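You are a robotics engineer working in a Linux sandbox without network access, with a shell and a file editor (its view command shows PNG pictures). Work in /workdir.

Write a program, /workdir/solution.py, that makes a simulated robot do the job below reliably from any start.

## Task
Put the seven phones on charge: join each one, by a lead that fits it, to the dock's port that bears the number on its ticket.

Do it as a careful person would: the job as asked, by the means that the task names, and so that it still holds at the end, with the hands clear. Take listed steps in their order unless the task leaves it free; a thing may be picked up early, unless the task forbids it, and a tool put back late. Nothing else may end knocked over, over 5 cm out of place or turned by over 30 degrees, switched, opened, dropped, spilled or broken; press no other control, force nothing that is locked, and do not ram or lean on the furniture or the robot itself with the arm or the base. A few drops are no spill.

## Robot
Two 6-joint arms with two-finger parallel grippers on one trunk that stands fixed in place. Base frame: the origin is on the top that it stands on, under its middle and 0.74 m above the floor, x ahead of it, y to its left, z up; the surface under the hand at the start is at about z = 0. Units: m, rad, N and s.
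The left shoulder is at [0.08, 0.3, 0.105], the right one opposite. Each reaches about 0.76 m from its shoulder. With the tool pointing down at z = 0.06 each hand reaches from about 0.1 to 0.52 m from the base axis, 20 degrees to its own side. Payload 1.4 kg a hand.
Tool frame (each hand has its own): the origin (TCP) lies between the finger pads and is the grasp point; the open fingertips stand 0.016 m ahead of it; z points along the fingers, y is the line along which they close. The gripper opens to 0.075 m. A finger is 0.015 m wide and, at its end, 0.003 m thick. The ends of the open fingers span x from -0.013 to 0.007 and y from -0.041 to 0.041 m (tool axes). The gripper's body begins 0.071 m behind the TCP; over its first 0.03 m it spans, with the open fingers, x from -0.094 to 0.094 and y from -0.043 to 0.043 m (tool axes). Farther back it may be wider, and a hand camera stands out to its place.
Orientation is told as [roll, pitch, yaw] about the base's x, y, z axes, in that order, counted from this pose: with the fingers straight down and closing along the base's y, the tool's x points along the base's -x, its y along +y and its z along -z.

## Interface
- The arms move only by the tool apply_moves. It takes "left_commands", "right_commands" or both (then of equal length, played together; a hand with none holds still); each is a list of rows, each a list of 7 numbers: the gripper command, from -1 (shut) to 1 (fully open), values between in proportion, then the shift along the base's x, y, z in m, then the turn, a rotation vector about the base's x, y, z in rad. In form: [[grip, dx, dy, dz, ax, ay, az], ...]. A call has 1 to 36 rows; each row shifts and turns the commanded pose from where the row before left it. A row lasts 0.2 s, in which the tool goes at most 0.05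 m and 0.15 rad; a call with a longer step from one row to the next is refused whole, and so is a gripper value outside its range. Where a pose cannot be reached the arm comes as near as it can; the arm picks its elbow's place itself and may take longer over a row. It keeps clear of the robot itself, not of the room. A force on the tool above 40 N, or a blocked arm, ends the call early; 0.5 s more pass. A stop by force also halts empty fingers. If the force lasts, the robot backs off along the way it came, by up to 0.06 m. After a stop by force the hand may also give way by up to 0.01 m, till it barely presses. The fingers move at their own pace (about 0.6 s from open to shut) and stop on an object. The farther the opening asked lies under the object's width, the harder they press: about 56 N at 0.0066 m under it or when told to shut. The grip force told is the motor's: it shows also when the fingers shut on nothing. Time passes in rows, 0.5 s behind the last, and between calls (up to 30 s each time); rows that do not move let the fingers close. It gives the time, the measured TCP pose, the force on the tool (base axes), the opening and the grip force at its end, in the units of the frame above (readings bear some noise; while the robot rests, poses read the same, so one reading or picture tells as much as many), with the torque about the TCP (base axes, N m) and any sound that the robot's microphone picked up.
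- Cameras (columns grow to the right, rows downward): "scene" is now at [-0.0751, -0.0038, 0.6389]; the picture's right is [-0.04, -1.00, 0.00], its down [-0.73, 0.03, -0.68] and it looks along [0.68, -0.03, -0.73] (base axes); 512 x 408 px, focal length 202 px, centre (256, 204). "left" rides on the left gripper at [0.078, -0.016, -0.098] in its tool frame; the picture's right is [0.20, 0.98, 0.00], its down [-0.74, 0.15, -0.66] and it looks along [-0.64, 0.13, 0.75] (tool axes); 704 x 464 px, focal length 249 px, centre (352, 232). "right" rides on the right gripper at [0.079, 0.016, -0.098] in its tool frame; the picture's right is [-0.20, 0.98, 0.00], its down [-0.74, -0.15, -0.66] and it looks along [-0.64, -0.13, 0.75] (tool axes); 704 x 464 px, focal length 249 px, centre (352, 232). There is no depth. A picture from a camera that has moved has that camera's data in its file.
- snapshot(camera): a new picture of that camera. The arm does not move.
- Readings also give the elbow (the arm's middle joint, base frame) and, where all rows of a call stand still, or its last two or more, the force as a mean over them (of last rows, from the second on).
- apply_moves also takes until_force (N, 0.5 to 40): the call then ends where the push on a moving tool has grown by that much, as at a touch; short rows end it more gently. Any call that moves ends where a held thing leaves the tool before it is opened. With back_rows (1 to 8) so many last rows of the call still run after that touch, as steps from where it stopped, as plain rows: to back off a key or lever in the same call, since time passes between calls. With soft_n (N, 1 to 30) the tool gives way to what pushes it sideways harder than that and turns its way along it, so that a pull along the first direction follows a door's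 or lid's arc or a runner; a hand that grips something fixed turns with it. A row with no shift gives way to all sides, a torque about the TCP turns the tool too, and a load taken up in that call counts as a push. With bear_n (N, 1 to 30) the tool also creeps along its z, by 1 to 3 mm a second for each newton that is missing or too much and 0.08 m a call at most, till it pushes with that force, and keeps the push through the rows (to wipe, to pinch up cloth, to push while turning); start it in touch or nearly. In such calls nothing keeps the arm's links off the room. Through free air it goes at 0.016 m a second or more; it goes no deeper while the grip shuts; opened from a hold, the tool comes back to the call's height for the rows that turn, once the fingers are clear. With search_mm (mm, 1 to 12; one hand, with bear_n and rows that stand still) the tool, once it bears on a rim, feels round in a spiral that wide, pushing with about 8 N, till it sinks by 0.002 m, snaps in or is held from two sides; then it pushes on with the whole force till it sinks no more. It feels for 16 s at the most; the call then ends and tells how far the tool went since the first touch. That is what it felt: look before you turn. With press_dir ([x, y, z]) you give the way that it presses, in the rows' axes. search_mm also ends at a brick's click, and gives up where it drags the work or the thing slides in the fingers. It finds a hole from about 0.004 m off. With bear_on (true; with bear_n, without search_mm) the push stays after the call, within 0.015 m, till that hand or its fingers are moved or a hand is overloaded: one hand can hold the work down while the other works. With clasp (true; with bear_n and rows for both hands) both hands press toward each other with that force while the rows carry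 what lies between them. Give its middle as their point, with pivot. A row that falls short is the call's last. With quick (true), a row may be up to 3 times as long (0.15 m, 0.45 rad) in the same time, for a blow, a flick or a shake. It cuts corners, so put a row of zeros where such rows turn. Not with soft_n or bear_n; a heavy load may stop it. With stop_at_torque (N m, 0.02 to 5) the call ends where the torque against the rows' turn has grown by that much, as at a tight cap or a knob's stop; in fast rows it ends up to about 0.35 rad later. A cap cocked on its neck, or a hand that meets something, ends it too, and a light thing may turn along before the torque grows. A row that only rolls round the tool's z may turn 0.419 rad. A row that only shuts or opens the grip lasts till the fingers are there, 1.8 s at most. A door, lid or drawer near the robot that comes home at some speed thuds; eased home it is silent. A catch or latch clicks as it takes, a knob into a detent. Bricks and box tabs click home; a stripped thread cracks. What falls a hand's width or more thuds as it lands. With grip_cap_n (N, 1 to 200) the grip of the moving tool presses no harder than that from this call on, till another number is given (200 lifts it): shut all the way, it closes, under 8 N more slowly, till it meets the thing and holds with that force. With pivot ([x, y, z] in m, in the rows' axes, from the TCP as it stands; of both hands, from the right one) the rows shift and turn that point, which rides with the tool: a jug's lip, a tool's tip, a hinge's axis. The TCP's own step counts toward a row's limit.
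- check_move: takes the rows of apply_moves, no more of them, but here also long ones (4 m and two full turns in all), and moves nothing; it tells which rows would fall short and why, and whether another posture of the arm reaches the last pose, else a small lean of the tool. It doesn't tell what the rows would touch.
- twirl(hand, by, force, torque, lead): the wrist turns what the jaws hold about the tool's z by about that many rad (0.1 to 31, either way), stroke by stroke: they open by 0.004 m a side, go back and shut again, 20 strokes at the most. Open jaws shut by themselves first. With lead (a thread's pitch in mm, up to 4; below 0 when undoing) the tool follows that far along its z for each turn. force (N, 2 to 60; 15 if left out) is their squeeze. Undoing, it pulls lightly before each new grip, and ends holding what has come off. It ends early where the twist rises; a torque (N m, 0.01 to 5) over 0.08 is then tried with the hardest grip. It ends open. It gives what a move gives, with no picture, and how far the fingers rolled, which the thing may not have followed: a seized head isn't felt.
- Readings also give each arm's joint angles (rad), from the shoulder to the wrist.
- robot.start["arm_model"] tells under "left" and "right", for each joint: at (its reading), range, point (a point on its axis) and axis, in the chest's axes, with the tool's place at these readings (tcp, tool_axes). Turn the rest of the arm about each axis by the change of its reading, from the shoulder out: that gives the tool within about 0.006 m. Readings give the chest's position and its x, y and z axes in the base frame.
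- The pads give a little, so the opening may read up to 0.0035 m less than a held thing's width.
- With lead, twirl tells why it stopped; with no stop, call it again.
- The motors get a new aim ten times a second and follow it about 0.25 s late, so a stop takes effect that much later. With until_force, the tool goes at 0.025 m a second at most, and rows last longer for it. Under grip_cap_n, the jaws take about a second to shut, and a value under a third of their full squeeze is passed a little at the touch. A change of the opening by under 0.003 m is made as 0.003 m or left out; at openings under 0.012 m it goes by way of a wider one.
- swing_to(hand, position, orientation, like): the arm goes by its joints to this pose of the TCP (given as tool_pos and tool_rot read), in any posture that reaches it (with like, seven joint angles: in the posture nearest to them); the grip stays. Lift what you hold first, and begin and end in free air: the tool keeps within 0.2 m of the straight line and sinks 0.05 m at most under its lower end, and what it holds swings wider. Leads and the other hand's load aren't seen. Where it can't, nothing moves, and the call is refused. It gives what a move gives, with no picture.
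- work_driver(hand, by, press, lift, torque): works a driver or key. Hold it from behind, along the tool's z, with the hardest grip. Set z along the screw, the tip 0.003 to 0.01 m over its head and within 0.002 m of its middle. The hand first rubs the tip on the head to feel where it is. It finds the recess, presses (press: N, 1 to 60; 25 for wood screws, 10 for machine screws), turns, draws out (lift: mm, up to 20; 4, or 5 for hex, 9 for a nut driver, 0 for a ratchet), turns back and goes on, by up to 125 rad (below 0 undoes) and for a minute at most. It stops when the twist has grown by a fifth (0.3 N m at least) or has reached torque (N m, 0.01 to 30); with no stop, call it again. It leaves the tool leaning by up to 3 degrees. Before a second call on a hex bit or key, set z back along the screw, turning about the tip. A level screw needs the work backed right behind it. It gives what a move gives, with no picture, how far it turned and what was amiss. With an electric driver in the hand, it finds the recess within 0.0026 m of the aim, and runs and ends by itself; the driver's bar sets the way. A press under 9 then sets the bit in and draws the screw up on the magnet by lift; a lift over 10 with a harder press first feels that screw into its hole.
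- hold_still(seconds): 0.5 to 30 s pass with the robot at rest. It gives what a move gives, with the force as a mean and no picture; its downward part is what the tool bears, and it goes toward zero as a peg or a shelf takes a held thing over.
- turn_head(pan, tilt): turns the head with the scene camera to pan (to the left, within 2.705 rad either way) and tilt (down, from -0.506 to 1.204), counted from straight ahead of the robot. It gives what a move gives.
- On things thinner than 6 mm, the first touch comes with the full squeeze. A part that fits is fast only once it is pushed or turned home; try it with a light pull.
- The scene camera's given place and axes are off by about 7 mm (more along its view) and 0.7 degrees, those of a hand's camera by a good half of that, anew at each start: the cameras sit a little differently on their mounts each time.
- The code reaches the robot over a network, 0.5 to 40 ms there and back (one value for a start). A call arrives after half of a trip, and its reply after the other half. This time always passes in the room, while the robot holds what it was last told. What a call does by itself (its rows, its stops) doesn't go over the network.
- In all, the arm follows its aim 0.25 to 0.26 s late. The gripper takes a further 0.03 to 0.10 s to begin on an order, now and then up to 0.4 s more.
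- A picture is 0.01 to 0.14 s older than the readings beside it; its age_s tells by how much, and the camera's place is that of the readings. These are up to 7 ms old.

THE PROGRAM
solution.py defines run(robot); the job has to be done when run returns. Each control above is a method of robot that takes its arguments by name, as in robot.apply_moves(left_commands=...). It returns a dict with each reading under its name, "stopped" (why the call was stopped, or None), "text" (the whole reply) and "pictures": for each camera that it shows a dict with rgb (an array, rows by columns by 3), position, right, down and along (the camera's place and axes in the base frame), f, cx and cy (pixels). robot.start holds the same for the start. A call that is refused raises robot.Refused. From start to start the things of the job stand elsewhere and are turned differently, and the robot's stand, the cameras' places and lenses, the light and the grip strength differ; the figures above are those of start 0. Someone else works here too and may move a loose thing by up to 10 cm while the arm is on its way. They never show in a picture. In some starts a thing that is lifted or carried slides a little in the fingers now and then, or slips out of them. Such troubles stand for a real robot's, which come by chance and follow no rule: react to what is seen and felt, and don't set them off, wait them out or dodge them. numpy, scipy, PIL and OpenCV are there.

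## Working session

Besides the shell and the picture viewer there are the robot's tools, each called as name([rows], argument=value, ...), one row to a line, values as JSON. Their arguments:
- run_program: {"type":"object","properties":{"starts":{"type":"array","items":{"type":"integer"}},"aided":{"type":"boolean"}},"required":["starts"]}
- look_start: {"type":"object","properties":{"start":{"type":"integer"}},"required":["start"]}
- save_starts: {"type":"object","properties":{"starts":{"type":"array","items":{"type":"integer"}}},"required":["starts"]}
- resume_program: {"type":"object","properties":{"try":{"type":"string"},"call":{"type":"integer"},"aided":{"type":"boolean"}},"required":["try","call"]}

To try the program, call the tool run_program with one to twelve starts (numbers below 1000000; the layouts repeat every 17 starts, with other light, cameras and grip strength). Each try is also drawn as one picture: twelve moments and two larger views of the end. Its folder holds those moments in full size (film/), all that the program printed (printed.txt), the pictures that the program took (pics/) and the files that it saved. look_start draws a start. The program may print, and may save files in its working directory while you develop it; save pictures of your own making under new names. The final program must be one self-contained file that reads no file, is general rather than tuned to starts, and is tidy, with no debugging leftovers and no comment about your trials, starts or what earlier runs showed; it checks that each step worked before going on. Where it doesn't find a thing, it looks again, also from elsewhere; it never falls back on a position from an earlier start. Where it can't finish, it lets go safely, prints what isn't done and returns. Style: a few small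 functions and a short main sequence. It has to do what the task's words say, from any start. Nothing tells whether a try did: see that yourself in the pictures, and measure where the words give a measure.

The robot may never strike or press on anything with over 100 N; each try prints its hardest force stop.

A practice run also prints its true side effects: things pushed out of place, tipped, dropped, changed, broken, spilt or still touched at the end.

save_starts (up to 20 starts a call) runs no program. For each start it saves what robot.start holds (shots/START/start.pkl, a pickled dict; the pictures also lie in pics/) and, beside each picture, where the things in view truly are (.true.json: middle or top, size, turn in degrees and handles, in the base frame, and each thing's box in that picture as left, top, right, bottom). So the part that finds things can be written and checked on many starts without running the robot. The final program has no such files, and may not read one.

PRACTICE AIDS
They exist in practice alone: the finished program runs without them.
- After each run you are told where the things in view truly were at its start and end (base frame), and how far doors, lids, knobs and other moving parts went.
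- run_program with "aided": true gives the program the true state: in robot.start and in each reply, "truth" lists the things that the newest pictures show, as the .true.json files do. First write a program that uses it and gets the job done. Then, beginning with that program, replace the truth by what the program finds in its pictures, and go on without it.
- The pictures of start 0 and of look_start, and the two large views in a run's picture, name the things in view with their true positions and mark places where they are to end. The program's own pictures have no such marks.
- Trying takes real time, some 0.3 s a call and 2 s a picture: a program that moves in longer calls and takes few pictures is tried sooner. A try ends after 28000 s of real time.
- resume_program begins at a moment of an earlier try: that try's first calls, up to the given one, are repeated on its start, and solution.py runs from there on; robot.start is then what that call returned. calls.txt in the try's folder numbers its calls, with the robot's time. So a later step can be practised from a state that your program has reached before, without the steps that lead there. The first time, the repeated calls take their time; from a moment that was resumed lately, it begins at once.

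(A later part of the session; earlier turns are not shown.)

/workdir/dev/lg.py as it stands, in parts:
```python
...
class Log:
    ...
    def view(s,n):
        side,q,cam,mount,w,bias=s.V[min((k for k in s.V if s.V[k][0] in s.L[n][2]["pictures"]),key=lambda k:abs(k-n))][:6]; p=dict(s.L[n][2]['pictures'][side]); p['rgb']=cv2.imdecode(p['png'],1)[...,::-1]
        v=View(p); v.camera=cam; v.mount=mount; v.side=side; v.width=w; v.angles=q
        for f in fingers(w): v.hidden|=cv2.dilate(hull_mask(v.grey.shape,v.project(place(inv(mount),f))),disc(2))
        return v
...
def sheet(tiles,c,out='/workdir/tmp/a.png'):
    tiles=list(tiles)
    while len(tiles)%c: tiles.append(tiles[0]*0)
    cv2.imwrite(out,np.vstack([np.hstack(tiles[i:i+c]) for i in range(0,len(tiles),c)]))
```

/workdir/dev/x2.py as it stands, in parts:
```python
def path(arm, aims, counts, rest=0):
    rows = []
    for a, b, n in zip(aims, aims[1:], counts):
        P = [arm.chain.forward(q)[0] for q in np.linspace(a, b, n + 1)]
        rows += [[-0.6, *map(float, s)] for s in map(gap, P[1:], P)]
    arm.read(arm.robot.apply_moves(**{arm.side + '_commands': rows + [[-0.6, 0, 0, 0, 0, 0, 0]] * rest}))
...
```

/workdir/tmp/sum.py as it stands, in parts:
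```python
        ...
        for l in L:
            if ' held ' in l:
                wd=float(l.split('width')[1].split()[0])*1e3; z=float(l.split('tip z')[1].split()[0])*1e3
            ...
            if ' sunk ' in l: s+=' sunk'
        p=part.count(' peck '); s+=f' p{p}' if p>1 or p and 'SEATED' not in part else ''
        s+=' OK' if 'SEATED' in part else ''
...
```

run_program(starts=[1,2,3,4,5,6,7,8,10,11], aided=true)

```text
start 1: the program ran to its end; ended at 1329 s after 1041 calls; force stops 0; side effects: none; picture: runs/020_start1/film.png
truly, at the start (base frame, m): white dock lead middle [0.325, 0.306, 0.002]; white wide plug middle [0.426, 0.275, 0.004], turned -119.0 degrees; white slim plug middle [0.408, 0.239, 0.004], turned -119.0 degrees; red dock lead middle [0.308, 0.2, 0.002]; red wide plug middle [0.413, 0.195, 0.004], turned -104.0 degrees; red slim plug middle [0.404, 0.156, 0.004], turned -104.0 degrees; grey dock lead middle [0.24, -0.051, 0.002]; grey wide plug middle [0.321, 0.018, 0.004], turned -61.0 degrees; blue dock lead middle [0.333, -0.101, 0.003]; blue wide plug middle [0.409, -0.028, 0.004], turned -62.0 degrees; blue slim plug middle [0.429, -0.063, 0.004], turned -62.0 degrees; black dock lead middle [0.238, -0.138, 0.002]; black wide plug middle [0.342, -0.116, 0.004], turned -89.0 degrees; black slim plug middle [0.343, -0.156, 0.004], turned -89.0 degrees; yellow dock lead middle [0.318, -0.208, 0.002]; yellow wide plug middle [0.424, -0.214, 0.004], turned -104.0 degrees
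truly, at the end (base frame, m): white dock lead middle [0.346, 0.183, 0.023]; white wide plug middle [0.449, 0.16, 0.022], turned -90.0 degrees; white slim plug middle [0.435, 0.205, 0.064], turned -97.0 degrees; red dock lead middle [0.347, 0.18, 0.022]; red wide plug middle [0.45, 0.248, 0.022], turned -90.0 degrees; grey dock lead middle [0.367, -0.034, 0.017]; grey wide plug middle [0.45, -0.104, 0.022], turned -90.0 degrees; grey round plug middle [0.439, 0.028, 0.066], turned -90.0 degrees; blue dock lead middle [0.343, -0.058, 0.031]; blue wide plug middle [0.37, 0.023, 0.011], turned -176.0 degrees; blue slim plug middle [0.437, -0.06, 0.064], turned 90.0 degrees; black dock lead middle [0.403, -0.093, 0.043]; black wide plug middle [0.348, -0.169, 0.009], turned 173.0 degrees; black slim plug middle [0.436, -0.148, 0.064], turned -89.0 degrees; yellow dock lead middle [0.353, -0.233, 0.025]; yellow wide plug middle [0.45, -0.192, 0.022], turned 90.0 degrees

start 2: the program ran to its end; ended at 1356 s after 950 calls; force stops 1, the hardest at 40 N; side effects: cd black lead is still touched; picture: runs/020_start2/film.png
truly, at the start (base frame, m): white dock lead middle [0.251, 0.224, 0.003]; white wide plug middle [0.334, 0.286, 0.004], turned -64.0 degrees; white slim plug middle [0.355, 0.252, 0.004], turned -68.0 degrees; red dock lead middle [0.244, 0.172, 0.003]; red wide plug middle [0.349, 0.177, 0.004], turned -96.0 degrees; red slim plug middle [0.346, 0.138, 0.004], turned -99.0 degrees; grey dock lead middle [0.318, 0.073, 0.002]; grey wide plug middle [0.421, 0.096, 0.004], turned -89.0 degrees; grey round plug middle [0.424, 0.056, 0.005], turned -89.0 degrees; blue dock lead middle [0.265, -0.01, 0.002]; blue wide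 plug middle [0.364, 0.027, 0.004], turned -80.0 degrees; black dock lead middle [0.328, 0.023, 0.007]; black wide plug middle [0.423, -0.017, 0.004], turned -123.0 degrees; black slim plug middle [0.402, -0.051, 0.004], turned -123.0 degrees; yellow dock lead middle [0.28, -0.131, 0.002]; yellow wide plug middle [0.377, -0.173, 0.004], turned -124.0 degrees
truly, at the end (base frame, m): white dock lead middle [0.334, 0.239, 0.017]; white wide plug middle [0.384, 0.333, 0.004], turned -48.0 degrees; white slim plug middle [0.437, 0.254, 0.064], turned -90.0 degrees; red dock lead middle [0.321, 0.159, 0.022]; red wide plug middle [0.393, 0.193, 0.005], turned -94.0 degrees; grey dock lead middle [0.359, 0.013, 0.024]; grey wide plug middle [0.449, -0.054, 0.022], turned -90.0 degrees; grey round plug middle [0.438, 0.078, 0.066], turned -89.0 degrees; blue dock lead middle [0.331, -0.219, 0.011]; blue wide plug middle [0.449, -0.23, 0.022], turned -90.0 degrees; blue slim plug middle [0.29, -0.114, 0.005], turned 28.0 degrees; black dock lead middle [0.278, -0.276, 0.083]; black wide plug middle [0.354, -0.205, 0.009], turned 14.0 degrees; black slim plug middle [0.29, -0.302, 0.154], turned 65.0 degrees; yellow dock lead middle [0.331, -0.166, 0.015]; yellow wide plug middle [0.418, -0.125, 0.004], turned -95.0 degrees

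start 3: the program ran to its end; ended at 1375 s after 1041 calls; force stops 0; side effects: none; picture: runs/020_start3/film.png
truly, at the start (base frame, m): white dock lead middle [0.27, 0.379, 0.002]; white wide plug middle [0.374, 0.356, 0.004], turned -114.0 degrees; white slim plug middle [0.359, 0.319, 0.004], turned -114.0 degrees; red dock lead middle [0.219, 0.219, 0.002]; red wide plug middle [0.325, 0.226, 0.004], turned -97.0 degrees; red slim plug middle [0.321, 0.186, 0.004], turned -97.0 degrees; grey dock lead middle [0.31, 0.159, 0.002]; grey wide plug middle [0.416, 0.138, 0.004], turned -128.0 degrees; grey round plug middle [0.393, 0.105, 0.005], turned -128.0 degrees; blue dock lead middle [0.317, 0.012, 0.002]; blue wide plug middle [0.417, 0.049, 0.004], turned -80.0 degrees; blue slim plug middle [0.421, 0.01, 0.004], turned -81.0 degrees; black dock lead middle [0.305, -0.046, 0.002]; black wide plug middle [0.41, -0.033, 0.004], turned -92.0 degrees; black slim plug middle [0.408, -0.073, 0.004], turned -96.0 degrees; yellow dock lead middle [0.254, -0.146, 0.002]
truly, at the end (base frame, m): white dock lead middle [0.325, 0.299, 0.027]; white wide plug middle [0.383, 0.246, 0.006], turned -118.0 degrees; white slim plug middle [0.437, 0.304, 0.064], turned -90.0 degrees; red dock lead middle [0.346, 0.281, 0.026]; red wide plug middle [0.45, 0.348, 0.022], turned -90.0 degrees; red slim plug middle [0.437, 0.216, 0.064], turned -90.0 degrees; grey dock lead middle [0.359, 0.064, 0.037]; grey wide plug middle [0.449, -0.003, 0.023], turned -94.0 degrees; grey round plug middle [0.439, 0.128, 0.067], turned -89.0 degrees; blue dock lead middle [0.347, 0.099, 0.021]; blue wide plug middle [0.45, 0.172, 0.022], turned -90.0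 degrees; blue slim plug middle [0.435, 0.039, 0.064], turned -82.0 degrees; black dock lead middle [0.378, -0.112, 0.024]; black wide plug middle [0.45, -0.18, 0.022], turned -90.0 degrees; black slim plug middle [0.435, -0.049, 0.064], turned -83.0 degrees; yellow dock lead middle [0.347, -0.121, 0.018]

start 4: the program ran to its end; ended at 1209 s after 981 calls; force stops 0; side effects: none; picture: runs/020_start4/film.png
truly, at the start (base frame, m): white dock lead middle [0.202, 0.233, 0.002]; white wide plug middle [0.305, 0.257, 0.004], turned -88.0 degrees; white slim plug middle [0.307, 0.218, 0.004], turned -88.0 degrees; red dock lead middle [0.315, 0.184, 0.002]; red wide plug middle [0.418, 0.209, 0.004], turned -87.0 degrees; red slim plug middle [0.421, 0.169, 0.004], turned -87.0 degrees; grey dock lead middle [0.293, 0.089, 0.002]; grey wide plug middle [0.399, 0.087, 0.004], turned -102.0 degrees; grey round plug middle [0.393, 0.048, 0.005], turned -102.0 degrees; blue dock lead middle [0.273, -0.058, 0.004]; blue wide plug middle [0.346, 0.02, 0.004], turned -56.0 degrees; black dock lead middle [0.309, -0.062, 0.002]; black wide plug middle [0.413, -0.086, 0.004], turned -114.0 degrees; black slim plug middle [0.397, -0.122, 0.004], turned -111.0 degrees; yellow dock lead middle [0.236, -0.228, 0.002]; yellow wide plug middle [0.323, -0.168, 0.004], turned -66.0 degrees
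truly, at the end (base frame, m): white dock lead middle [0.348, 0.237, 0.029]; white wide plug middle [0.449, 0.21, 0.022], turned -90.0 degrees; white slim plug middle [0.437, 0.254, 0.064], turned -90.0 degrees; red dock lead middle [0.348, 0.236, 0.022]; red wide plug middle [0.45, 0.298, 0.022], turned -90.0 degrees; grey dock lead middle [0.361, 0.014, 0.02]; grey wide plug middle [0.45, -0.054, 0.022], turned -90.0 degrees; grey round plug middle [0.436, 0.078, 0.066], turned -89.0 degrees; blue dock lead middle [0.347, 0.055, 0.024]; blue wide plug middle [0.45, 0.122, 0.022], turned -90.0 degrees; blue slim plug middle [0.437, -0.01, 0.064], turned -90.0 degrees; black dock lead middle [0.313, -0.185, 0.014]; black wide plug middle [0.45, -0.23, 0.022], turned -90.0 degrees; black slim plug middle [0.297, -0.052, 0.006], turned -17.0 degrees; yellow dock lead middle [0.343, -0.166, 0.026]; yellow wide plug middle [0.45, -0.142, 0.022], turned -90.0 degrees

start 5: the program ran to its end; ended at 1161 s after 934 calls; force stops 0; side effects: none; picture: runs/020_start5/film.png
truly, at the start (base frame, m): white dock lead middle [0.237, 0.263, 0.002]; white wide plug middle [0.341, 0.241, 0.004], turned -113.0 degrees; white slim plug middle [0.326, 0.204, 0.004], turned -113.0 degrees; red dock lead middle [0.303, 0.123, 0.002]; red wide plug middle [0.404, 0.154, 0.004], turned -84.0 degrees; red slim plug middle [0.409, 0.115, 0.004], turned -84.0 degrees; grey dock lead middle [0.263, 0.008, 0.002]; grey wide plug middle [0.361, 0.049, 0.004], turned -78.0 degrees; blue dock lead middle [0.33, -0.077, 0.002]; blue wide plug middle [0.423, -0.026, 0.004], turned -72.0 degrees; blue slim plug middle [0.435, -0.064, 0.004], turned -73.0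 degrees; black dock lead middle [0.272, -0.201, 0.002]; black wide plug middle [0.362, -0.145, 0.004], turned -69.0 degrees; black slim plug middle [0.377, -0.182, 0.004], turned -69.0 degrees; yellow dock lead middle [0.302, -0.295, 0.003]; yellow wide plug middle [0.392, -0.241, 0.004], turned -67.0 degrees
truly, at the end (base frame, m): white dock lead middle [0.347, 0.185, 0.025]; white wide plug middle [0.45, 0.16, 0.022], turned -90.0 degrees; white slim plug middle [0.437, 0.204, 0.064], turned -90.0 degrees; red dock lead middle [0.346, 0.182, 0.024]; red wide plug middle [0.45, 0.248, 0.022], turned -90.0 degrees; grey dock lead middle [0.383, 0.006, 0.044]; grey wide plug middle [0.447, -0.101, 0.023], turned -104.0 degrees; grey round plug middle [0.437, 0.028, 0.066], turned -89.0 degrees; blue dock lead middle [0.348, 0.009, 0.02]; blue wide plug middle [0.45, 0.072, 0.022], turned -90.0 degrees; blue slim plug middle [0.437, -0.06, 0.064], turned -90.0 degrees; black dock lead middle [0.354, -0.203, 0.023]; black wide plug middle [0.447, -0.278, 0.023], turned -101.0 degrees; black slim plug middle [0.435, -0.149, 0.064], turned -85.0 degrees; yellow dock lead middle [0.348, -0.219, 0.019]; yellow wide plug middle [0.45, -0.192, 0.022], turned -90.0 degrees

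start 6: the program ran to its end; ended at 1333 s after 636 calls; force stops 0; side effects: none; picture: runs/020_start6/film.png
truly, at the start (base frame, m): white dock lead middle [0.22, 0.177, 0.002]; white wide plug middle [0.322, 0.206, 0.004], turned -86.0 degrees; white slim plug middle [0.326, 0.166, 0.004], turned -86.0 degrees; red dock lead middle [0.309, 0.178, 0.005]; red wide plug middle [0.413, 0.187, 0.004], turned -96.0 degrees; red slim plug middle [0.409, 0.147, 0.004], turned -96.0 degrees; grey dock lead middle [0.315, 0.044, 0.003]; grey wide plug middle [0.42, 0.063, 0.004], turned -92.0 degrees; blue dock lead middle [0.261, 0.025, 0.003]; blue wide plug middle [0.355, -0.014, 0.005], turned -127.0 degrees; blue slim plug middle [0.35, -0.034, 0.004], turned -114.0 degrees; black dock lead middle [0.248, -0.086, 0.002]; black wide plug middle [0.353, -0.077, 0.004], turned -96.0 degrees; black slim plug middle [0.35, -0.117, 0.004], turned -96.0 degrees; yellow dock lead middle [0.311, -0.217, 0.002]; yellow wide plug middle [0.411, -0.181, 0.004], turned -81.0 degrees
truly, at the end (base frame, m): white dock lead middle [0.341, 0.271, 0.019]; white wide plug middle [0.417, 0.208, 0.004], turned -144.0 degrees; white slim plug middle [0.437, 0.254, 0.064], turned -90.0 degrees; red dock lead middle [0.403, 0.267, 0.039]; red wide plug middle [0.448, 0.198, 0.008], turned -138.0 degrees; red slim plug middle [0.448, 0.174, 0.01], turned -42.0 degrees; grey dock lead middle [0.264, 0.031, 0.003]; grey wide plug middle [0.325, 0.093, 0.004], turned -74.0 degrees; grey round plug middle [0.356, 0.103, 0.005], turned -37.0 degrees; blue dock lead middle [0.332, 0.007, 0.02]; blue wide plug middle [0.425, 0.04, 0.004], turned -102.0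 degrees; blue slim plug middle [0.437, -0.01, 0.064], turned -90.0 degrees; black dock lead middle [0.331, -0.094, 0.02]; black wide plug middle [0.419, -0.042, 0.004], turned -78.0 degrees; black slim plug middle [0.437, -0.098, 0.064], turned -90.0 degrees; yellow dock lead middle [0.336, -0.178, 0.02]

start 7: the program ran to its end; ended at 1296 s after 1038 calls; force stops 0; side effects: none; picture: runs/020_start7/film.png
truly, at the start (base frame, m): white dock lead middle [0.26, 0.204, 0.002]; white wide plug middle [0.359, 0.244, 0.004], turned -79.0 degrees; white slim plug middle [0.367, 0.204, 0.004], turned -79.0 degrees; red dock lead middle [0.273, 0.106, 0.002]; red wide plug middle [0.371, 0.148, 0.004], turned -75.0 degrees; red slim plug middle [0.378, 0.108, 0.004], turned -78.0 degrees; grey dock lead middle [0.252, 0.033, 0.002]; grey wide plug middle [0.354, 0.034, 0.004], turned -98.0 degrees; grey round plug middle [0.356, -0.006, 0.005], turned -103.0 degrees; blue dock lead middle [0.292, -0.1, 0.002]; blue wide plug middle [0.385, -0.049, 0.004], turned -72.0 degrees; blue slim plug middle [0.398, -0.087, 0.004], turned -73.0 degrees; black dock lead middle [0.318, -0.192, 0.002]; black wide plug middle [0.404, -0.131, 0.004], turned -66.0 degrees; black slim plug middle [0.421, -0.167, 0.004], turned -66.0 degrees; yellow dock lead middle [0.26, -0.283, 0.003]
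truly, at the end (base frame, m): white dock lead middle [0.346, 0.184, 0.024]; white wide plug middle [0.45, 0.16, 0.022], turned -90.0 degrees; white slim plug middle [0.437, 0.204, 0.064], turned -90.0 degrees; red dock lead middle [0.346, 0.181, 0.024]; red wide plug middle [0.45, 0.248, 0.022], turned -90.0 degrees; red slim plug middle [0.437, 0.116, 0.064], turned -90.0 degrees; grey dock lead middle [0.356, -0.028, 0.031]; grey wide plug middle [0.448, -0.103, 0.023], turned -95.0 degrees; grey round plug middle [0.438, 0.028, 0.067], turned -88.0 degrees; blue dock lead middle [0.347, 0.004, 0.021]; blue wide plug middle [0.45, 0.072, 0.022], turned -90.0 degrees; blue slim plug middle [0.437, -0.059, 0.064], turned -92.0 degrees; black dock lead middle [0.337, -0.202, 0.026]; black wide plug middle [0.403, -0.301, 0.006], turned -137.0 degrees; black slim plug middle [0.437, -0.148, 0.064], turned -90.0 degrees; yellow dock lead middle [0.348, -0.229, 0.012]

start 8: the program ran to its end; ended at 1155 s after 937 calls; force stops 0; side effects: none; picture: runs/020_start8/film.png
truly, at the start (base frame, m): white dock lead middle [0.279, 0.327, 0.002]; white wide plug middle [0.374, 0.374, 0.004], turned -75.0 degrees; white slim plug middle [0.385, 0.335, 0.004], turned -75.0 degrees; red dock lead middle [0.265, 0.25, 0.002]; red wide plug middle [0.362, 0.292, 0.004], turned -78.0 degrees; red slim plug middle [0.371, 0.253, 0.004], turned -78.0 degrees; grey dock lead middle [0.255, 0.147, 0.002]; grey wide plug middle [0.353, 0.187, 0.004], turned -79.0 degrees; grey round plug middle [0.363, 0.148, 0.005], turned -79.0 degrees; blue dock lead middle [0.323, 0.103, 0.002]; blue wide plug middle [0.431, 0.105, 0.004], turned -114.0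 degrees; blue slim plug middle [0.416, 0.068, 0.004], turned -114.0 degrees; black dock lead middle [0.265, -0.029, 0.002]; black wide plug middle [0.362, 0.013, 0.004], turned -78.0 degrees; yellow dock lead middle [0.3, -0.142, 0.002]; yellow wide plug middle [0.396, -0.098, 0.004], turned -76.0 degrees
truly, at the end (base frame, m): white dock lead middle [0.347, 0.334, 0.025]; white wide plug middle [0.45, 0.31, 0.022], turned -90.0 degrees; white slim plug middle [0.437, 0.354, 0.064], turned -90.0 degrees; red dock lead middle [0.346, 0.332, 0.025]; red wide plug middle [0.45, 0.398, 0.022], turned -90.0 degrees; red slim plug middle [0.437, 0.266, 0.064], turned -90.0 degrees; grey dock lead middle [0.354, 0.123, 0.033]; grey wide plug middle [0.447, 0.048, 0.023], turned -101.0 degrees; grey round plug middle [0.438, 0.178, 0.066], turned -88.0 degrees; blue dock lead middle [0.349, 0.146, 0.021]; blue wide plug middle [0.45, 0.222, 0.022], turned -90.0 degrees; black dock lead middle [0.356, -0.065, 0.03]; black wide plug middle [0.45, -0.13, 0.022], turned -90.0 degrees; black slim plug middle [0.437, 0.002, 0.064], turned -90.0 degrees; yellow dock lead middle [0.345, -0.063, 0.02]; yellow wide plug middle [0.45, -0.042, 0.022], turned -90.0 degrees

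start 10: the program ran to its end; ended at 1160 s after 933 calls; force stops 0; side effects: none; picture: runs/020_start10/film.png
truly, at the start (base frame, m): white dock lead middle [0.243, 0.174, 0.002]; white wide plug middle [0.315, 0.252, 0.004], turned -54.0 degrees; white slim plug middle [0.339, 0.22, 0.004], turned -54.0 degrees; red dock lead middle [0.273, 0.106, 0.002]; red wide plug middle [0.354, 0.174, 0.004], turned -61.0 degrees; red slim plug middle [0.374, 0.14, 0.004], turned -61.0 degrees; grey dock lead middle [0.325, 0.018, 0.003]; grey wide plug middle [0.422, 0.061, 0.004], turned -78.0 degrees; grey round plug middle [0.432, 0.022, 0.005], turned -76.0 degrees; blue dock lead middle [0.259, -0.045, 0.002]; blue wide plug middle [0.33, 0.036, 0.007], turned -55.0 degrees; black dock lead middle [0.327, -0.109, 0.002]; black wide plug middle [0.423, -0.064, 0.004], turned -76.0 degrees; black slim plug middle [0.433, -0.103, 0.004], turned -76.0 degrees; yellow dock lead middle [0.264, -0.168, 0.002]; yellow wide plug middle [0.369, -0.178, 0.004], turned -107.0 degrees
truly, at the end (base frame, m): white dock lead middle [0.347, 0.239, 0.022]; white wide plug middle [0.45, 0.21, 0.022], turned -90.0 degrees; white slim plug middle [0.436, 0.255, 0.064], turned -94.0 degrees; red dock lead middle [0.346, 0.233, 0.026]; red wide plug middle [0.45, 0.298, 0.022], turned -90.0 degrees; grey dock lead middle [0.361, 0.01, 0.022]; grey wide plug middle [0.45, -0.054, 0.022], turned -90.0 degrees; grey round plug middle [0.438, 0.078, 0.066], turned -89.0 degrees; blue dock lead middle [0.348, 0.053, 0.02]; blue wide plug middle [0.45, 0.122, 0.022], turned -90.0 degrees; blue slim plug middle [0.436, -0.009, 0.064], turned -92.0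 degrees; black dock lead middle [0.352, -0.156, 0.03]; black wide plug middle [0.447, -0.228, 0.023], turned -101.0 degrees; black slim plug middle [0.437, -0.098, 0.064], turned -92.0 degrees; yellow dock lead middle [0.343, -0.166, 0.022]; yellow wide plug middle [0.45, -0.142, 0.022], turned -90.0 degrees

start 11: the program ran to its end; ended at 1348 s after 906 calls; force stops 0; side effects: cd green lead is still touched; picture: runs/020_start11/film.png
truly, at the start (base frame, m): white dock lead middle [0.278, 0.266, 0.002]; white wide plug middle [0.383, 0.289, 0.004], turned -87.0 degrees; white slim plug middle [0.382, 0.248, 0.004], turned -92.0 degrees; red dock lead middle [0.32, 0.207, 0.002]; red wide plug middle [0.428, 0.209, 0.004], turned -99.0 degrees; red slim plug middle [0.417, 0.171, 0.004], turned -99.0 degrees; grey dock lead middle [0.281, 0.116, 0.002]; grey wide plug middle [0.387, 0.11, 0.004], turned -105.0 degrees; grey round plug middle [0.379, 0.07, 0.005], turned -105.0 degrees; blue dock lead middle [0.252, -0.018, 0.003]; blue wide plug middle [0.358, -0.003, 0.004], turned -92.0 degrees; black dock lead middle [0.325, -0.045, 0.002]; black wide plug middle [0.43, -0.062, 0.004], turned -113.0 degrees; black slim plug middle [0.416, -0.1, 0.004], turned -111.0 degrees; yellow dock lead middle [0.253, -0.15, 0.002]; yellow wide plug middle [0.355, -0.179, 0.004], turned -117.0 degrees
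truly, at the end (base frame, m): white dock lead middle [0.332, 0.26, 0.02]; white wide plug middle [0.423, 0.306, 0.004], turned -82.0 degrees; white slim plug middle [0.437, 0.254, 0.065], turned -90.0 degrees; red dock lead middle [0.333, 0.171, 0.02]; red wide plug middle [0.427, 0.21, 0.004], turned -85.0 degrees; red slim plug middle [0.437, 0.166, 0.064], turned -90.0 degrees; grey dock lead middle [0.332, 0.081, 0.02]; grey wide plug middle [0.424, 0.124, 0.004], turned -82.0 degrees; grey round plug middle [0.439, 0.078, 0.067], turned -90.0 degrees; blue dock lead middle [0.335, -0.005, 0.02]; blue wide plug middle [0.434, 0.008, 0.004], turned -98.0 degrees; blue slim plug middle [0.437, -0.01, 0.065], turned -90.0 degrees; black dock lead middle [0.337, -0.08, 0.02]; black wide plug middle [0.439, -0.062, 0.004], turned -97.0 degrees; black slim plug middle [0.437, -0.098, 0.065], turned -90.0 degrees; yellow dock lead middle [0.335, -0.181, 0.021]
```

```bash
cd /workdir; python tmp/sum.py 020 -q
```

```text
020_start1 END 12 in 1041 1329s greeS+ yellR+ blacS+ 171:blueS(-8,37,55)NOGRASP""" | greyR+ 243:redS(-47,215,-13) lay | redS+ whitS+ greeW~ greeW+ 463:blacW(-80,-28,25) n5.5/t4.3p-10 n5.2/t4.1p-9 n5.2/t4.5p-9 lay | 495:blacW(-77,-228,-32) n6.8/t6.3p-1 n7.0/t6.4p-1 n6.8/t6.3p-1 lay | 518:blacW(-94,-246,-28) w16.1z3.8 lay | 534:blacW(-78,-230,-15) w16.4z4.2 lay | greyW~ greyW+ blueW~ 664:blueW(-81,-213,2) LAG35 lay | 693:blueW(-86,-4,7) w14.6z6.7 lay | 711:blueW(-82,31,17) w14.9z6.8 lay | whitW+ 784:redW(-37,253,15) p3 OK | yellW~ 883:yellW(-75,-87,25) w7.3z3.8 lay edge | 905:yellW(-66,-110,25) w7.3z3.3 lay edge | yellW+ 976:blueS(-112,-31,-43) w11.0z5.4 OK
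020_start10 END 14 in 933 1160s greeS+ yellR+ blacS+ blueS+ 216:greyR(-20,33,15)tugl,0,57, w0.0z2.5 | greyR~ greyR+ redS+ whitS+ greeW~ greeW+ blacW~ 496:blacW(-101,-9,50) p4 OK | yellW~ 598:yellW(-74,-85,32) w14.8z4.9 OK | greyW~ greyW+ blueW+ whitW~ redW~ redW+ whitW+
020_start11 END 7 in 906 1348s greeS+ 76:yellR(-114,-209,-28) w7.8z6.7 lay | yellR+ blacS+ 186:blueS(-95,-40,0) w11.1z6.3 lay | blueS+ greyR+ redS+ whitS+ 396:greeW(-47,-327,-62)tugr,0,86, w3.0z5.5 lay LAG51 | 414:greeW(-28,-335,-50)tugr,0,96, lay !427reach !430reach !431reach !433reach !435reach !437reach SWEEP !439reach !442reach !445reach !448reach !452reach !454reach !456reach !458reach !460reach !462reach !464reach !466reach SWEEP !468reach !471reach !474reach !477reach !481reach !483reach !485reach !487reach | 488:greeW try 3 False !489reach !491reach !493reach !495reach SWEEP !497reach !500reach !503reach !506reach !510reach !512reach !514reach !516reach !518reach !520reach !522reach !524reach SWEEP !526reach !529reach !532reach !535reach !539reach !541reach !543reach !545reach | 546:greeW try 4 False !547reach !549reach !551reach !553reach SWEEP !555reach !558reach !561reach !564reach !568reach !570reach !572reach !574reach !576reach !578reach !580reach !582reach SWEEP !584reach !587reach !590reach !593reach !597reach !599reach !601reach !603reach | 604:blacW try 1 False !605reach !607reach !609reach !611reach SWEEP !613reach !616reach !619reach !622reach !626reach !628reach !630reach !632reach !634reach !636reach !638reach !640reach SWEEP !642reach !645reach !648reach !651reach !655reach !657reach !659reach !661reach | 662:blacW try 2 False !663reach !665reach !667reach !669reach SWEEP !671reach !674reach !677reach !680reach !684reach !686reach !688reach !690reach !692reach !694reach !696reach !698reach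 SWEEP !700reach !703reach !706reach !709reach !713reach !715reach !717reach !719reach | 720:blacW try 3 False !721reach !723reach !725reach !727reach SWEEP !729reach !732reach !735reach !738reach !742reach !744reach !746reach !748reach !750reach !752reach !754reach !756reach SWEEP !758reach !761reach !764reach !767reach !771reach !773reach !775reach !777reach | 778:blacW try 4 False !779reach !781reach !783reach !785reach SWEEP !787reach !790reach !793reach !796reach !800reach !802reach !804reach !806reach !808reach !810reach !812reach !814reach SWEEP !816reach !819reach !822reach !825reach !829reach !831reach !833reach !835reach | 836:yellW try 1 False !837reach !839reach !841reach !843reach SWEEP !845reach !848reach !851reach !854reach !858reach !860reach !862reach !864reach !866reach !868reach !870reach !872reach SWEEP !874reach !877reach !880reach !883reach !887reach !889reach !891reach !893reach | 894:yellW try 2 False !895reach !898reach !902reach !904reach !906reach
020_start2 END 8 in 950 1356s greeS+ yellR+ 122:blueS(-79,-1,10) w11.2z6.4 lay | 138:blueS(-94,-39,-5) !161FORCE lay | 180:blacS(-18,25,8) w1.0z2.7 | 193:blueS(-67,-132,-53) w7.4z3.8 lay | 212:blueS(-166,-149,-47) w1.8z7.2 | 224:blacS(-98,-106,-40)tugr,0,57, w4.0z2.9 lay | 247:blacS(-96,-71,22) w1.9z11.7 | 262:blacS(-102,-66,-15)tugr,0,72, w6.1z3.4 lay edge | greyR+ 326:redS(-104,147,-8) !369blk OK | whitS+ 436:greeW(-14,-260,-15)tugr,0,61, w8.8z2.6 lay | 454:greeW(-50,-261,8) !520blk p3 OK | 531:blacW(-199,-115,120) w11.0z8.1 lay | 554:blacW(-113,-83,17) w7.2z12.5 lay edge | 570:blueW(-122,-59,32) n6.5/t0.5p-1 n6.2/t1.0p-0 n11.5/t1.1p-1 lay | 605:blueW(-122,-202,-30) w14.7z6.6 lay | 624:blueW(-84,-232,2) w14.7z5.2 lay p7 | 751:blueW(-99,-210,-2) n9.0/t0.3p0 OK | greyW~ greyW+ 883:blacW(-52,-140,0) w2.7z17.2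 | 901:blacW(-27,-149,15)tugr,0,76, w20.2z6.0 lay | redW~
020_start3 END 12 in 1041 1375s greeS+ yellR+ 120:blacS(-44,-113,-5) w11.2z5.1 OK | blueS+ greyR+ redS+ whitS+ greeW~ greeW~ 405:greeW(-56,-293,-38) w0.0z6.0 | greeW~ blacW~ blacW+ 509:yellW(-55,-82,35) w14.9z8.2 lay | 526:yellW(-80,-33,40) p4 OK | greyW~ greyW+ blueW~ blueW+ 750:whitW(-42,339,22) lay | redW~ redW+ 837:whitW(-84,390,45) w14.9z6.3 lay | 856:whitW(-124,381,50) w14.9z5.8 lay | 874:whitW(-73,370,25) lay p7
020_start4 END 14 in 981 1209s 22:greeS(-51,-282,7) p3 OK | yellR+ blacS+ blueS+ greyR+ redS+ whitS+ greeW~ 406:greeW(-69,-188,37) !451blk OK | 456:blacW(-37,-76,-17) w0.0z6.9 | blacW~ blacW+ 549:yellW(-20,-108,8)tugr,0,46, lay !562 heard: pop | 567:yellW(-94,-14,47) w14.9z7.3 lay | yellW+ 641:greyW(-15,95,-15)tugl,0,56, w0.0z15.4 | 659:greyW(-11,96,-13)tugl,0,61, w0.0z11.3 | 671:greyW(-11,96,-13)tugl,0,61, w0.0z11.7 | greyW~ blueW~ 717:whitW(-23,306,5)tugl,0,51, w0.0z2.4 | blueW+ 782:redW(-32,221,5) lay | whitW~ 818:whitW(-88,355,47) !865blk OK | redW+ greyW+
020_start5 END 14 in 934 1161s greeS+ yellR+ blacS+ blueS+ greyR+ redS+ whitS+ 366:greeW(-23,-303,-39)tugr,0,66, lay !377 heard: pop | 384:greeW(-78,-310,-5) !422blk OK | blacW~ blacW+ yellW~ 522:yellW(-77,-97,28) w14.8z5.0 OK | 576:greyW(-29,140,10) w14.8z6.3 lay | greyW+ 659:blueW(-11,39,-8)tugl,0,51, w0.0z2.3 | blueW~ 698:blueW(-47,112,37)tugl,0,61, lay LAG32 | 716:blueW(-64,127,40) n5.2/t0.7p0 OK | 767:whitW(-41,338,22) lay | 784:redW(-21,225,5)tugl,0,46, w0.0z2.5 | redW~ redW+ whitW+Traceback (most recent call last):
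  File "/workdir/tmp/sum.py", line 14, in <module>
    wd=float(l.split('width')[1].split()[0])*1e3; z=float(l.split('tip z')[1].split()[0])*1e3
             ~~~~~~~~~~~~~~~~^^^
IndexError: list index out of range
```

```bash
cd /workdir && sed -i "s/if ' held ' in l:/if ' held [' in l:/; s/^        p=part.count/        s=re.sub(r'( !\\\\d+reach| SWEEP){4,}',' STUCK',s)\n        p=part.count/" tmp/sum.py && python tmp/sum.py 020_start6 020_start7 020_start8 -q; cat > tmp/seat.py <<'EOF'
import sys,re,glob,os; sys.path.insert(0,'/workdir/dev')
from lg import *
for d in sorted(sum([glob.glob(f'runs/{a}' if 'start' in a else f'runs/{a}_start*') for a in sys.argv[1:]],[])):
    lg=Log(os.path.basename(d)); out=[]
    jobs=[(int(l.split()[0]),l.split()[3][:4]+l.split()[4][0].upper()) for l in lg.text if ' == ' in l]
    for l in lg.text:
        if 'SEATED' in l:
            w=l.split(); n=int(w[0]); name=f'{w[3]} {w[4]} plug'; prev=None; s=''
            for k in range(n,len(lg.L)):
                t=[t for t in lg.L[k][2].get('truth') or [] if t['name']==name]
                if t and lg.L[k][0]=='snapshot':
                    cur=np.array([t[0]['centre'][0]*1e3-{'wide':449.6,'slim':437.2,'round':439.2}[w[4]],(t[0]['yaw']+180)%180-90])
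                    if prev is None: prev=np.zeros(2)
                    if abs(cur[0]-prev[0])>1.6 or abs(cur[1]-prev[1])>3.5:
                        s+=' %d[%s](%.0f,%.0f)'%(k,[j for j in jobs if j[0]<k][-1][1],*cur); prev=cur
                        if cur[0]<-12: break
            if s: out.append(f'{w[3]}{w[4][0].upper()}@{n}:'+s)
    print(d[5:],' | '.join(out))
EOF
python tmp/seat.py 020
```

```text
020_start6 END 5 in 636 1333s 22:greeS(-94,-299,5) !66blk p2 OK | yellR+ blacS+ blueS+ 255:greyR(-32,34,2)tugl,0,42, w4.1z3.1 lay SWEEP | 308:greyR(-179,-2,32)tugl,0,57, lay SWEEP | 364:greyR(-128,214,0)tugl,0,57, !372left w0.0z4.3 SWEEP | greyR~ 426:whitS(-124,176,5) SWEEP p2 OK | 524:redS(-5,202,-60)NOGRASP SWEEP"" | 626:redS(-6,216,83)NOGRASP
020_start7 END 14 in 1038 1296s greeS+ yellR+ blacS+ blueS+ greyR+ 274:redS(-72,171,13) !318reach OK | whitS+ greeW~ 396:greeW(-72,-204,13) !440blk p2 OK | blacW~ blacW+ 541:yellW(-14,-158,5)tugr,0,61, w0.0z12.7 | 559:yellW(-14,-158,5)tugr,0,61, w0.0z10.3 | 571:yellW(-14,-158,2)tugr,0,61, !577 heard: pop lay | 595:yellW(-7,-170,35)tugr,0,76, lay LAG22 !607 heard: pop | greyW~ greyW+ blueW~ blueW+ 761:redW(-29,242,15) w14.8z5.9 lay | redW+ 829:whitW(-50,347,28) w14.8z5.4 OK | 886:yellW(-197,-104,35) !887reach !889reach !892reach w0.0z73.3 | 900:yellW(-195,-104,32)tugr,0,46, !901reach !903reach !906reach w0.0z70.1 | 914:yellW(-195,-103,32) !915reach !917reach !920reach w0.0z63.0 !924reach | 928:yellW(-195,-104,32)tugr,0,61, !929reach !931reach !934reach w0.0z81.8 | 940:yellW(-195,-104,32) !941reach !943reach !946reach w0.0z54.1 !950reach | 952:yellW(-195,-103,35)tugr,0,76, w1.9z5.5 lay | yellW+
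020_start8 END 14 in 937 1155s greeS+ yellR+ blacS+ 183:blueS(-36,-24,-23) n4.5/t-0.3p-1 n7.2/t0.1p-1 OK | greyR+ 281:redS(-79,165,13) !321blk OK | whitS+ 376:greeW(-26,-313,-40)tugr,0,81, lay !388 heard: pop | 396:greeW(-99,-240,-10) !440blk p2 OK | yellW~ yellW~ yellW+ blacW~ blacW+ greyW~ greyW+ blueW~ blueW+ whitW~ redW~ redW+ 871:whitW(-84,376,47) w14.8z5.4 n3.3/t2.0p-1 n3.3/t1.9p-0 n3.3/t2.7p-1 OK
020_start1 yellowR@119: 962[yellW](-2,1) | whiteS@382: 789[redW](-1,-12) 819[redW](-2,-7)
020_start10 blueS@211: 236[greyR](-1,6) 696[greyW](-1,2) 704[greyW](-1,-4) | greyR@301: 667[greyW](-1,4) 672[greyW](-1,0) | whiteS@400: 830[redW](-1,-5) | blackW@574: 598[yellW](-3,-12)
020_start11 
020_start2 
020_start3 blackS@163: 471[blacW](-1,4) 511[yellW](-1,8) 514[yellW](-1,14) 517[yellW](-1,6) 526[yellW](-2,12) 553[yellW](-2,6) | blueS@212: 685[blueW](-2,10) | greyW@673: 695[blueW](-1,-4)
020_start4 blackS@179: 461[blacW](-1,10) 567[yellW](-100,74) | greyR@287: 676[greyW](-2,1)
020_start5 blackS@174: 444[blacW](-2,8) 527[yellW](-2,17) 547[yellW](-2,4) | greyR@266: 716[blueW](-2,-2) | blackW@498: 522[yellW](-3,-11) | greyW@646: 716[blueW](-2,-10) 718[blueW](-3,-16)
020_start6 
020_start7 blackS@167: 589[yellW](-0,4) 1007[yellW](-0,0) | blackW@535: 589[yellW](-2,-11) 615[yellW](-160,-62) | greyW@688: 712[blueW](-2,-5)
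020_start8 greyW@702: 724[blueW](-3,-11)
```

```bash
cd /workdir; cat > tmp/w1.py <<'EOF'
import sys; sys.path.insert(0,'/workdir/dev')
from lg import *
tiles=[]; logs={}
for a in sys.argv[1:]:
    d,sel=a.split(':')
    if d not in logs: logs[d]=Log(d)
    lg=logs[d]
    ks=[k for k in range(1,len(lg.L)) if lg.L[k][0]=='snapshot']
    for k in map(int,sel.split(',')):
        k=ks[k] if k<0 else min(ks,key=lambda j:abs(j-k))
        v=lg.view(k); im=np.uint8(255*(v.rgb[110:]/255)**.7)[...,::-1].copy(); cv2.putText(im,f'{d} {k}',(3,14),0,.5,(0,255,255),1); tiles.append(im)
sheet(tiles,2)
EOF
python tmp/w1.py 020_start5:-3,-2 020_start8:-3,-2 020_start10:-3,-2
```

```text
(no output)
```

View /workdir/tmp/a.png

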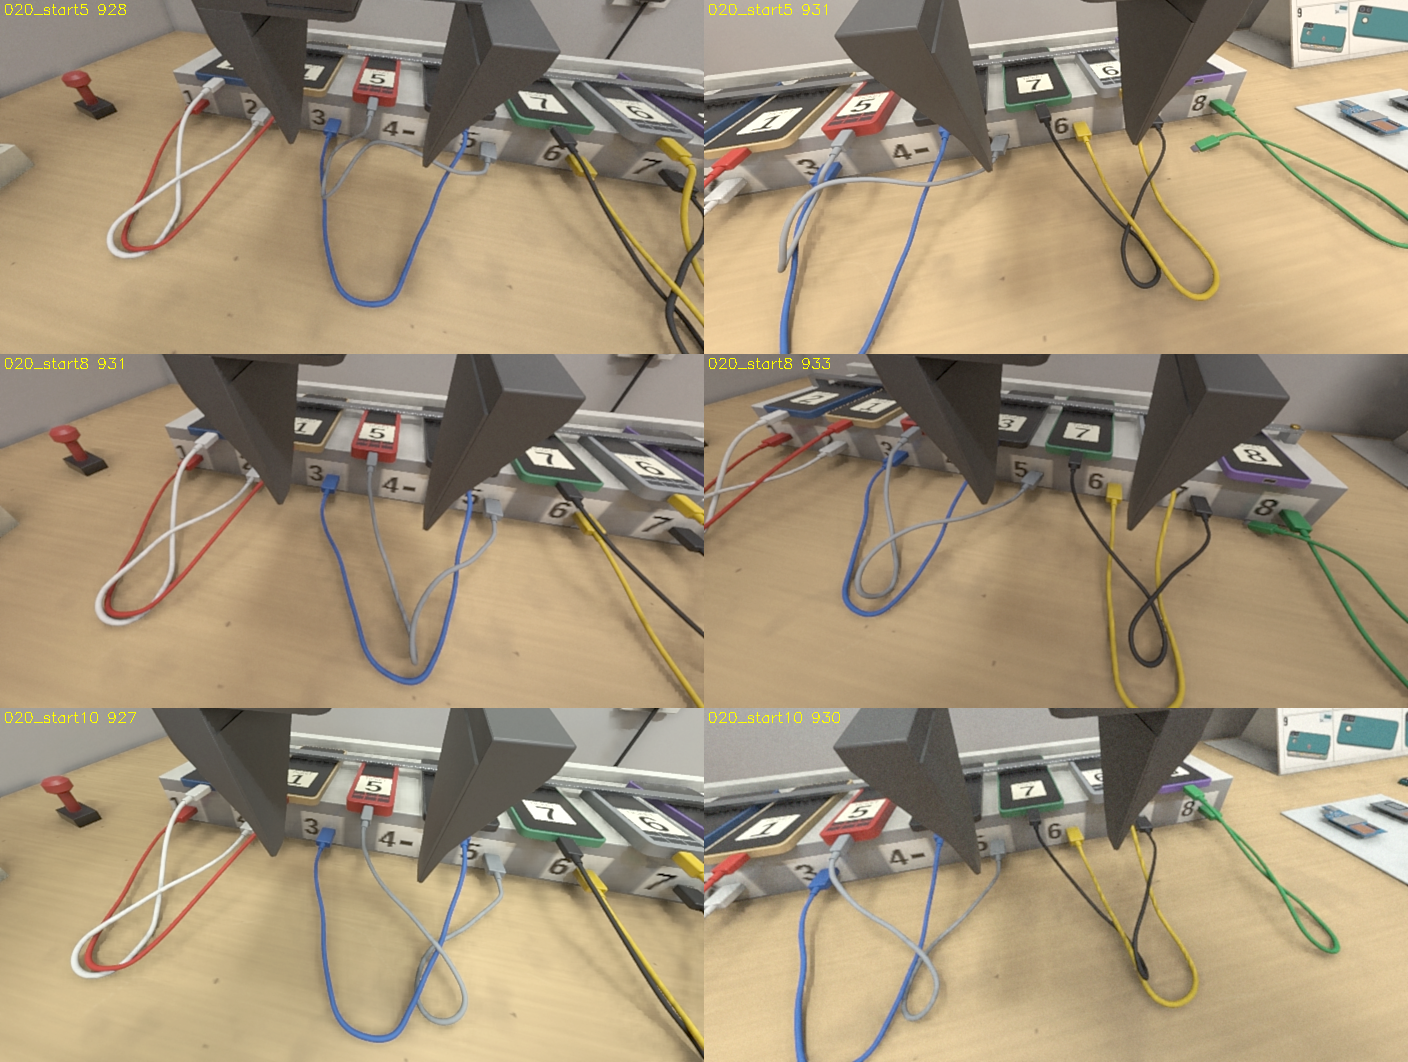

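```bash
cd /workdir && cat > tmp/tx.sh <<'EOF'
awk -v a=$2 -v b=$3 '$1>=a && $1<=b' runs/$1/printed.txt | grep -v -e '  look' -e ' saw ' | cut -c1-${4:-130}
EOF
bash tmp/tx.sh 020_start5 366 384; bash tmp/tx.sh 020_start8 703 726; python tmp/w1.py 020_start5:366,374 020_start8:706,714 020_start10:578,588
```

```text
366 461s == green wide try 1 [-23 -303 -39] to [0 -308 0] q1.21 ('right', 0, 66, False)
374 472s   held [57.4 -1.9 -46.3 -0.2 29.3 -0.7] width 0.0028 tip z 0.0023
375 473s   lay [-146 -308 0] 
376 474s    lag [3.3 0.1 7.6 -0. -1.2 0.1]
377 475s !! right heard: pop
377 475s    lag [5.4 -0.2 7.1 -0.3 -1.4 0.6]
378 476s    lag [5.7 0.3 6.9 -0.4 -1.5 0.9]
379 478s    lag [4. 1.5 6.5 0. -1.2 0.9]
384 483s == green wide try 2 [-78 -310 -5] to [0 -308 0] q1.32 ('right', 0, 23, True)
706 857s == blue wide try 1 [-11 30 -22] to [0 132 0] q1.20 ('left', 0, 56, False)
714 867s   held [47.4 -7.8 -41.6 -3. 29.6 -11.2] width 0.0023 tip z 0.0027
715 868s   lay [-166 61 0] 
716 869s    lag [5.1 -2.7 9. -1. -1.6 -0.]
717 870s    lag [-1.9 -0.7 3.3 -0.2 -0.4 0.2]
718 871s    lag [-4. 1.8 1.3 0.2 0.3 -0.1]
719 872s    lag [-9.6 3.8 -0. 0.9 1.3 -0.3]
724 877s == blue wide try 2 [-80 95 28] to [0 132 0] q1.20 ('left', 0, 23, True)
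```

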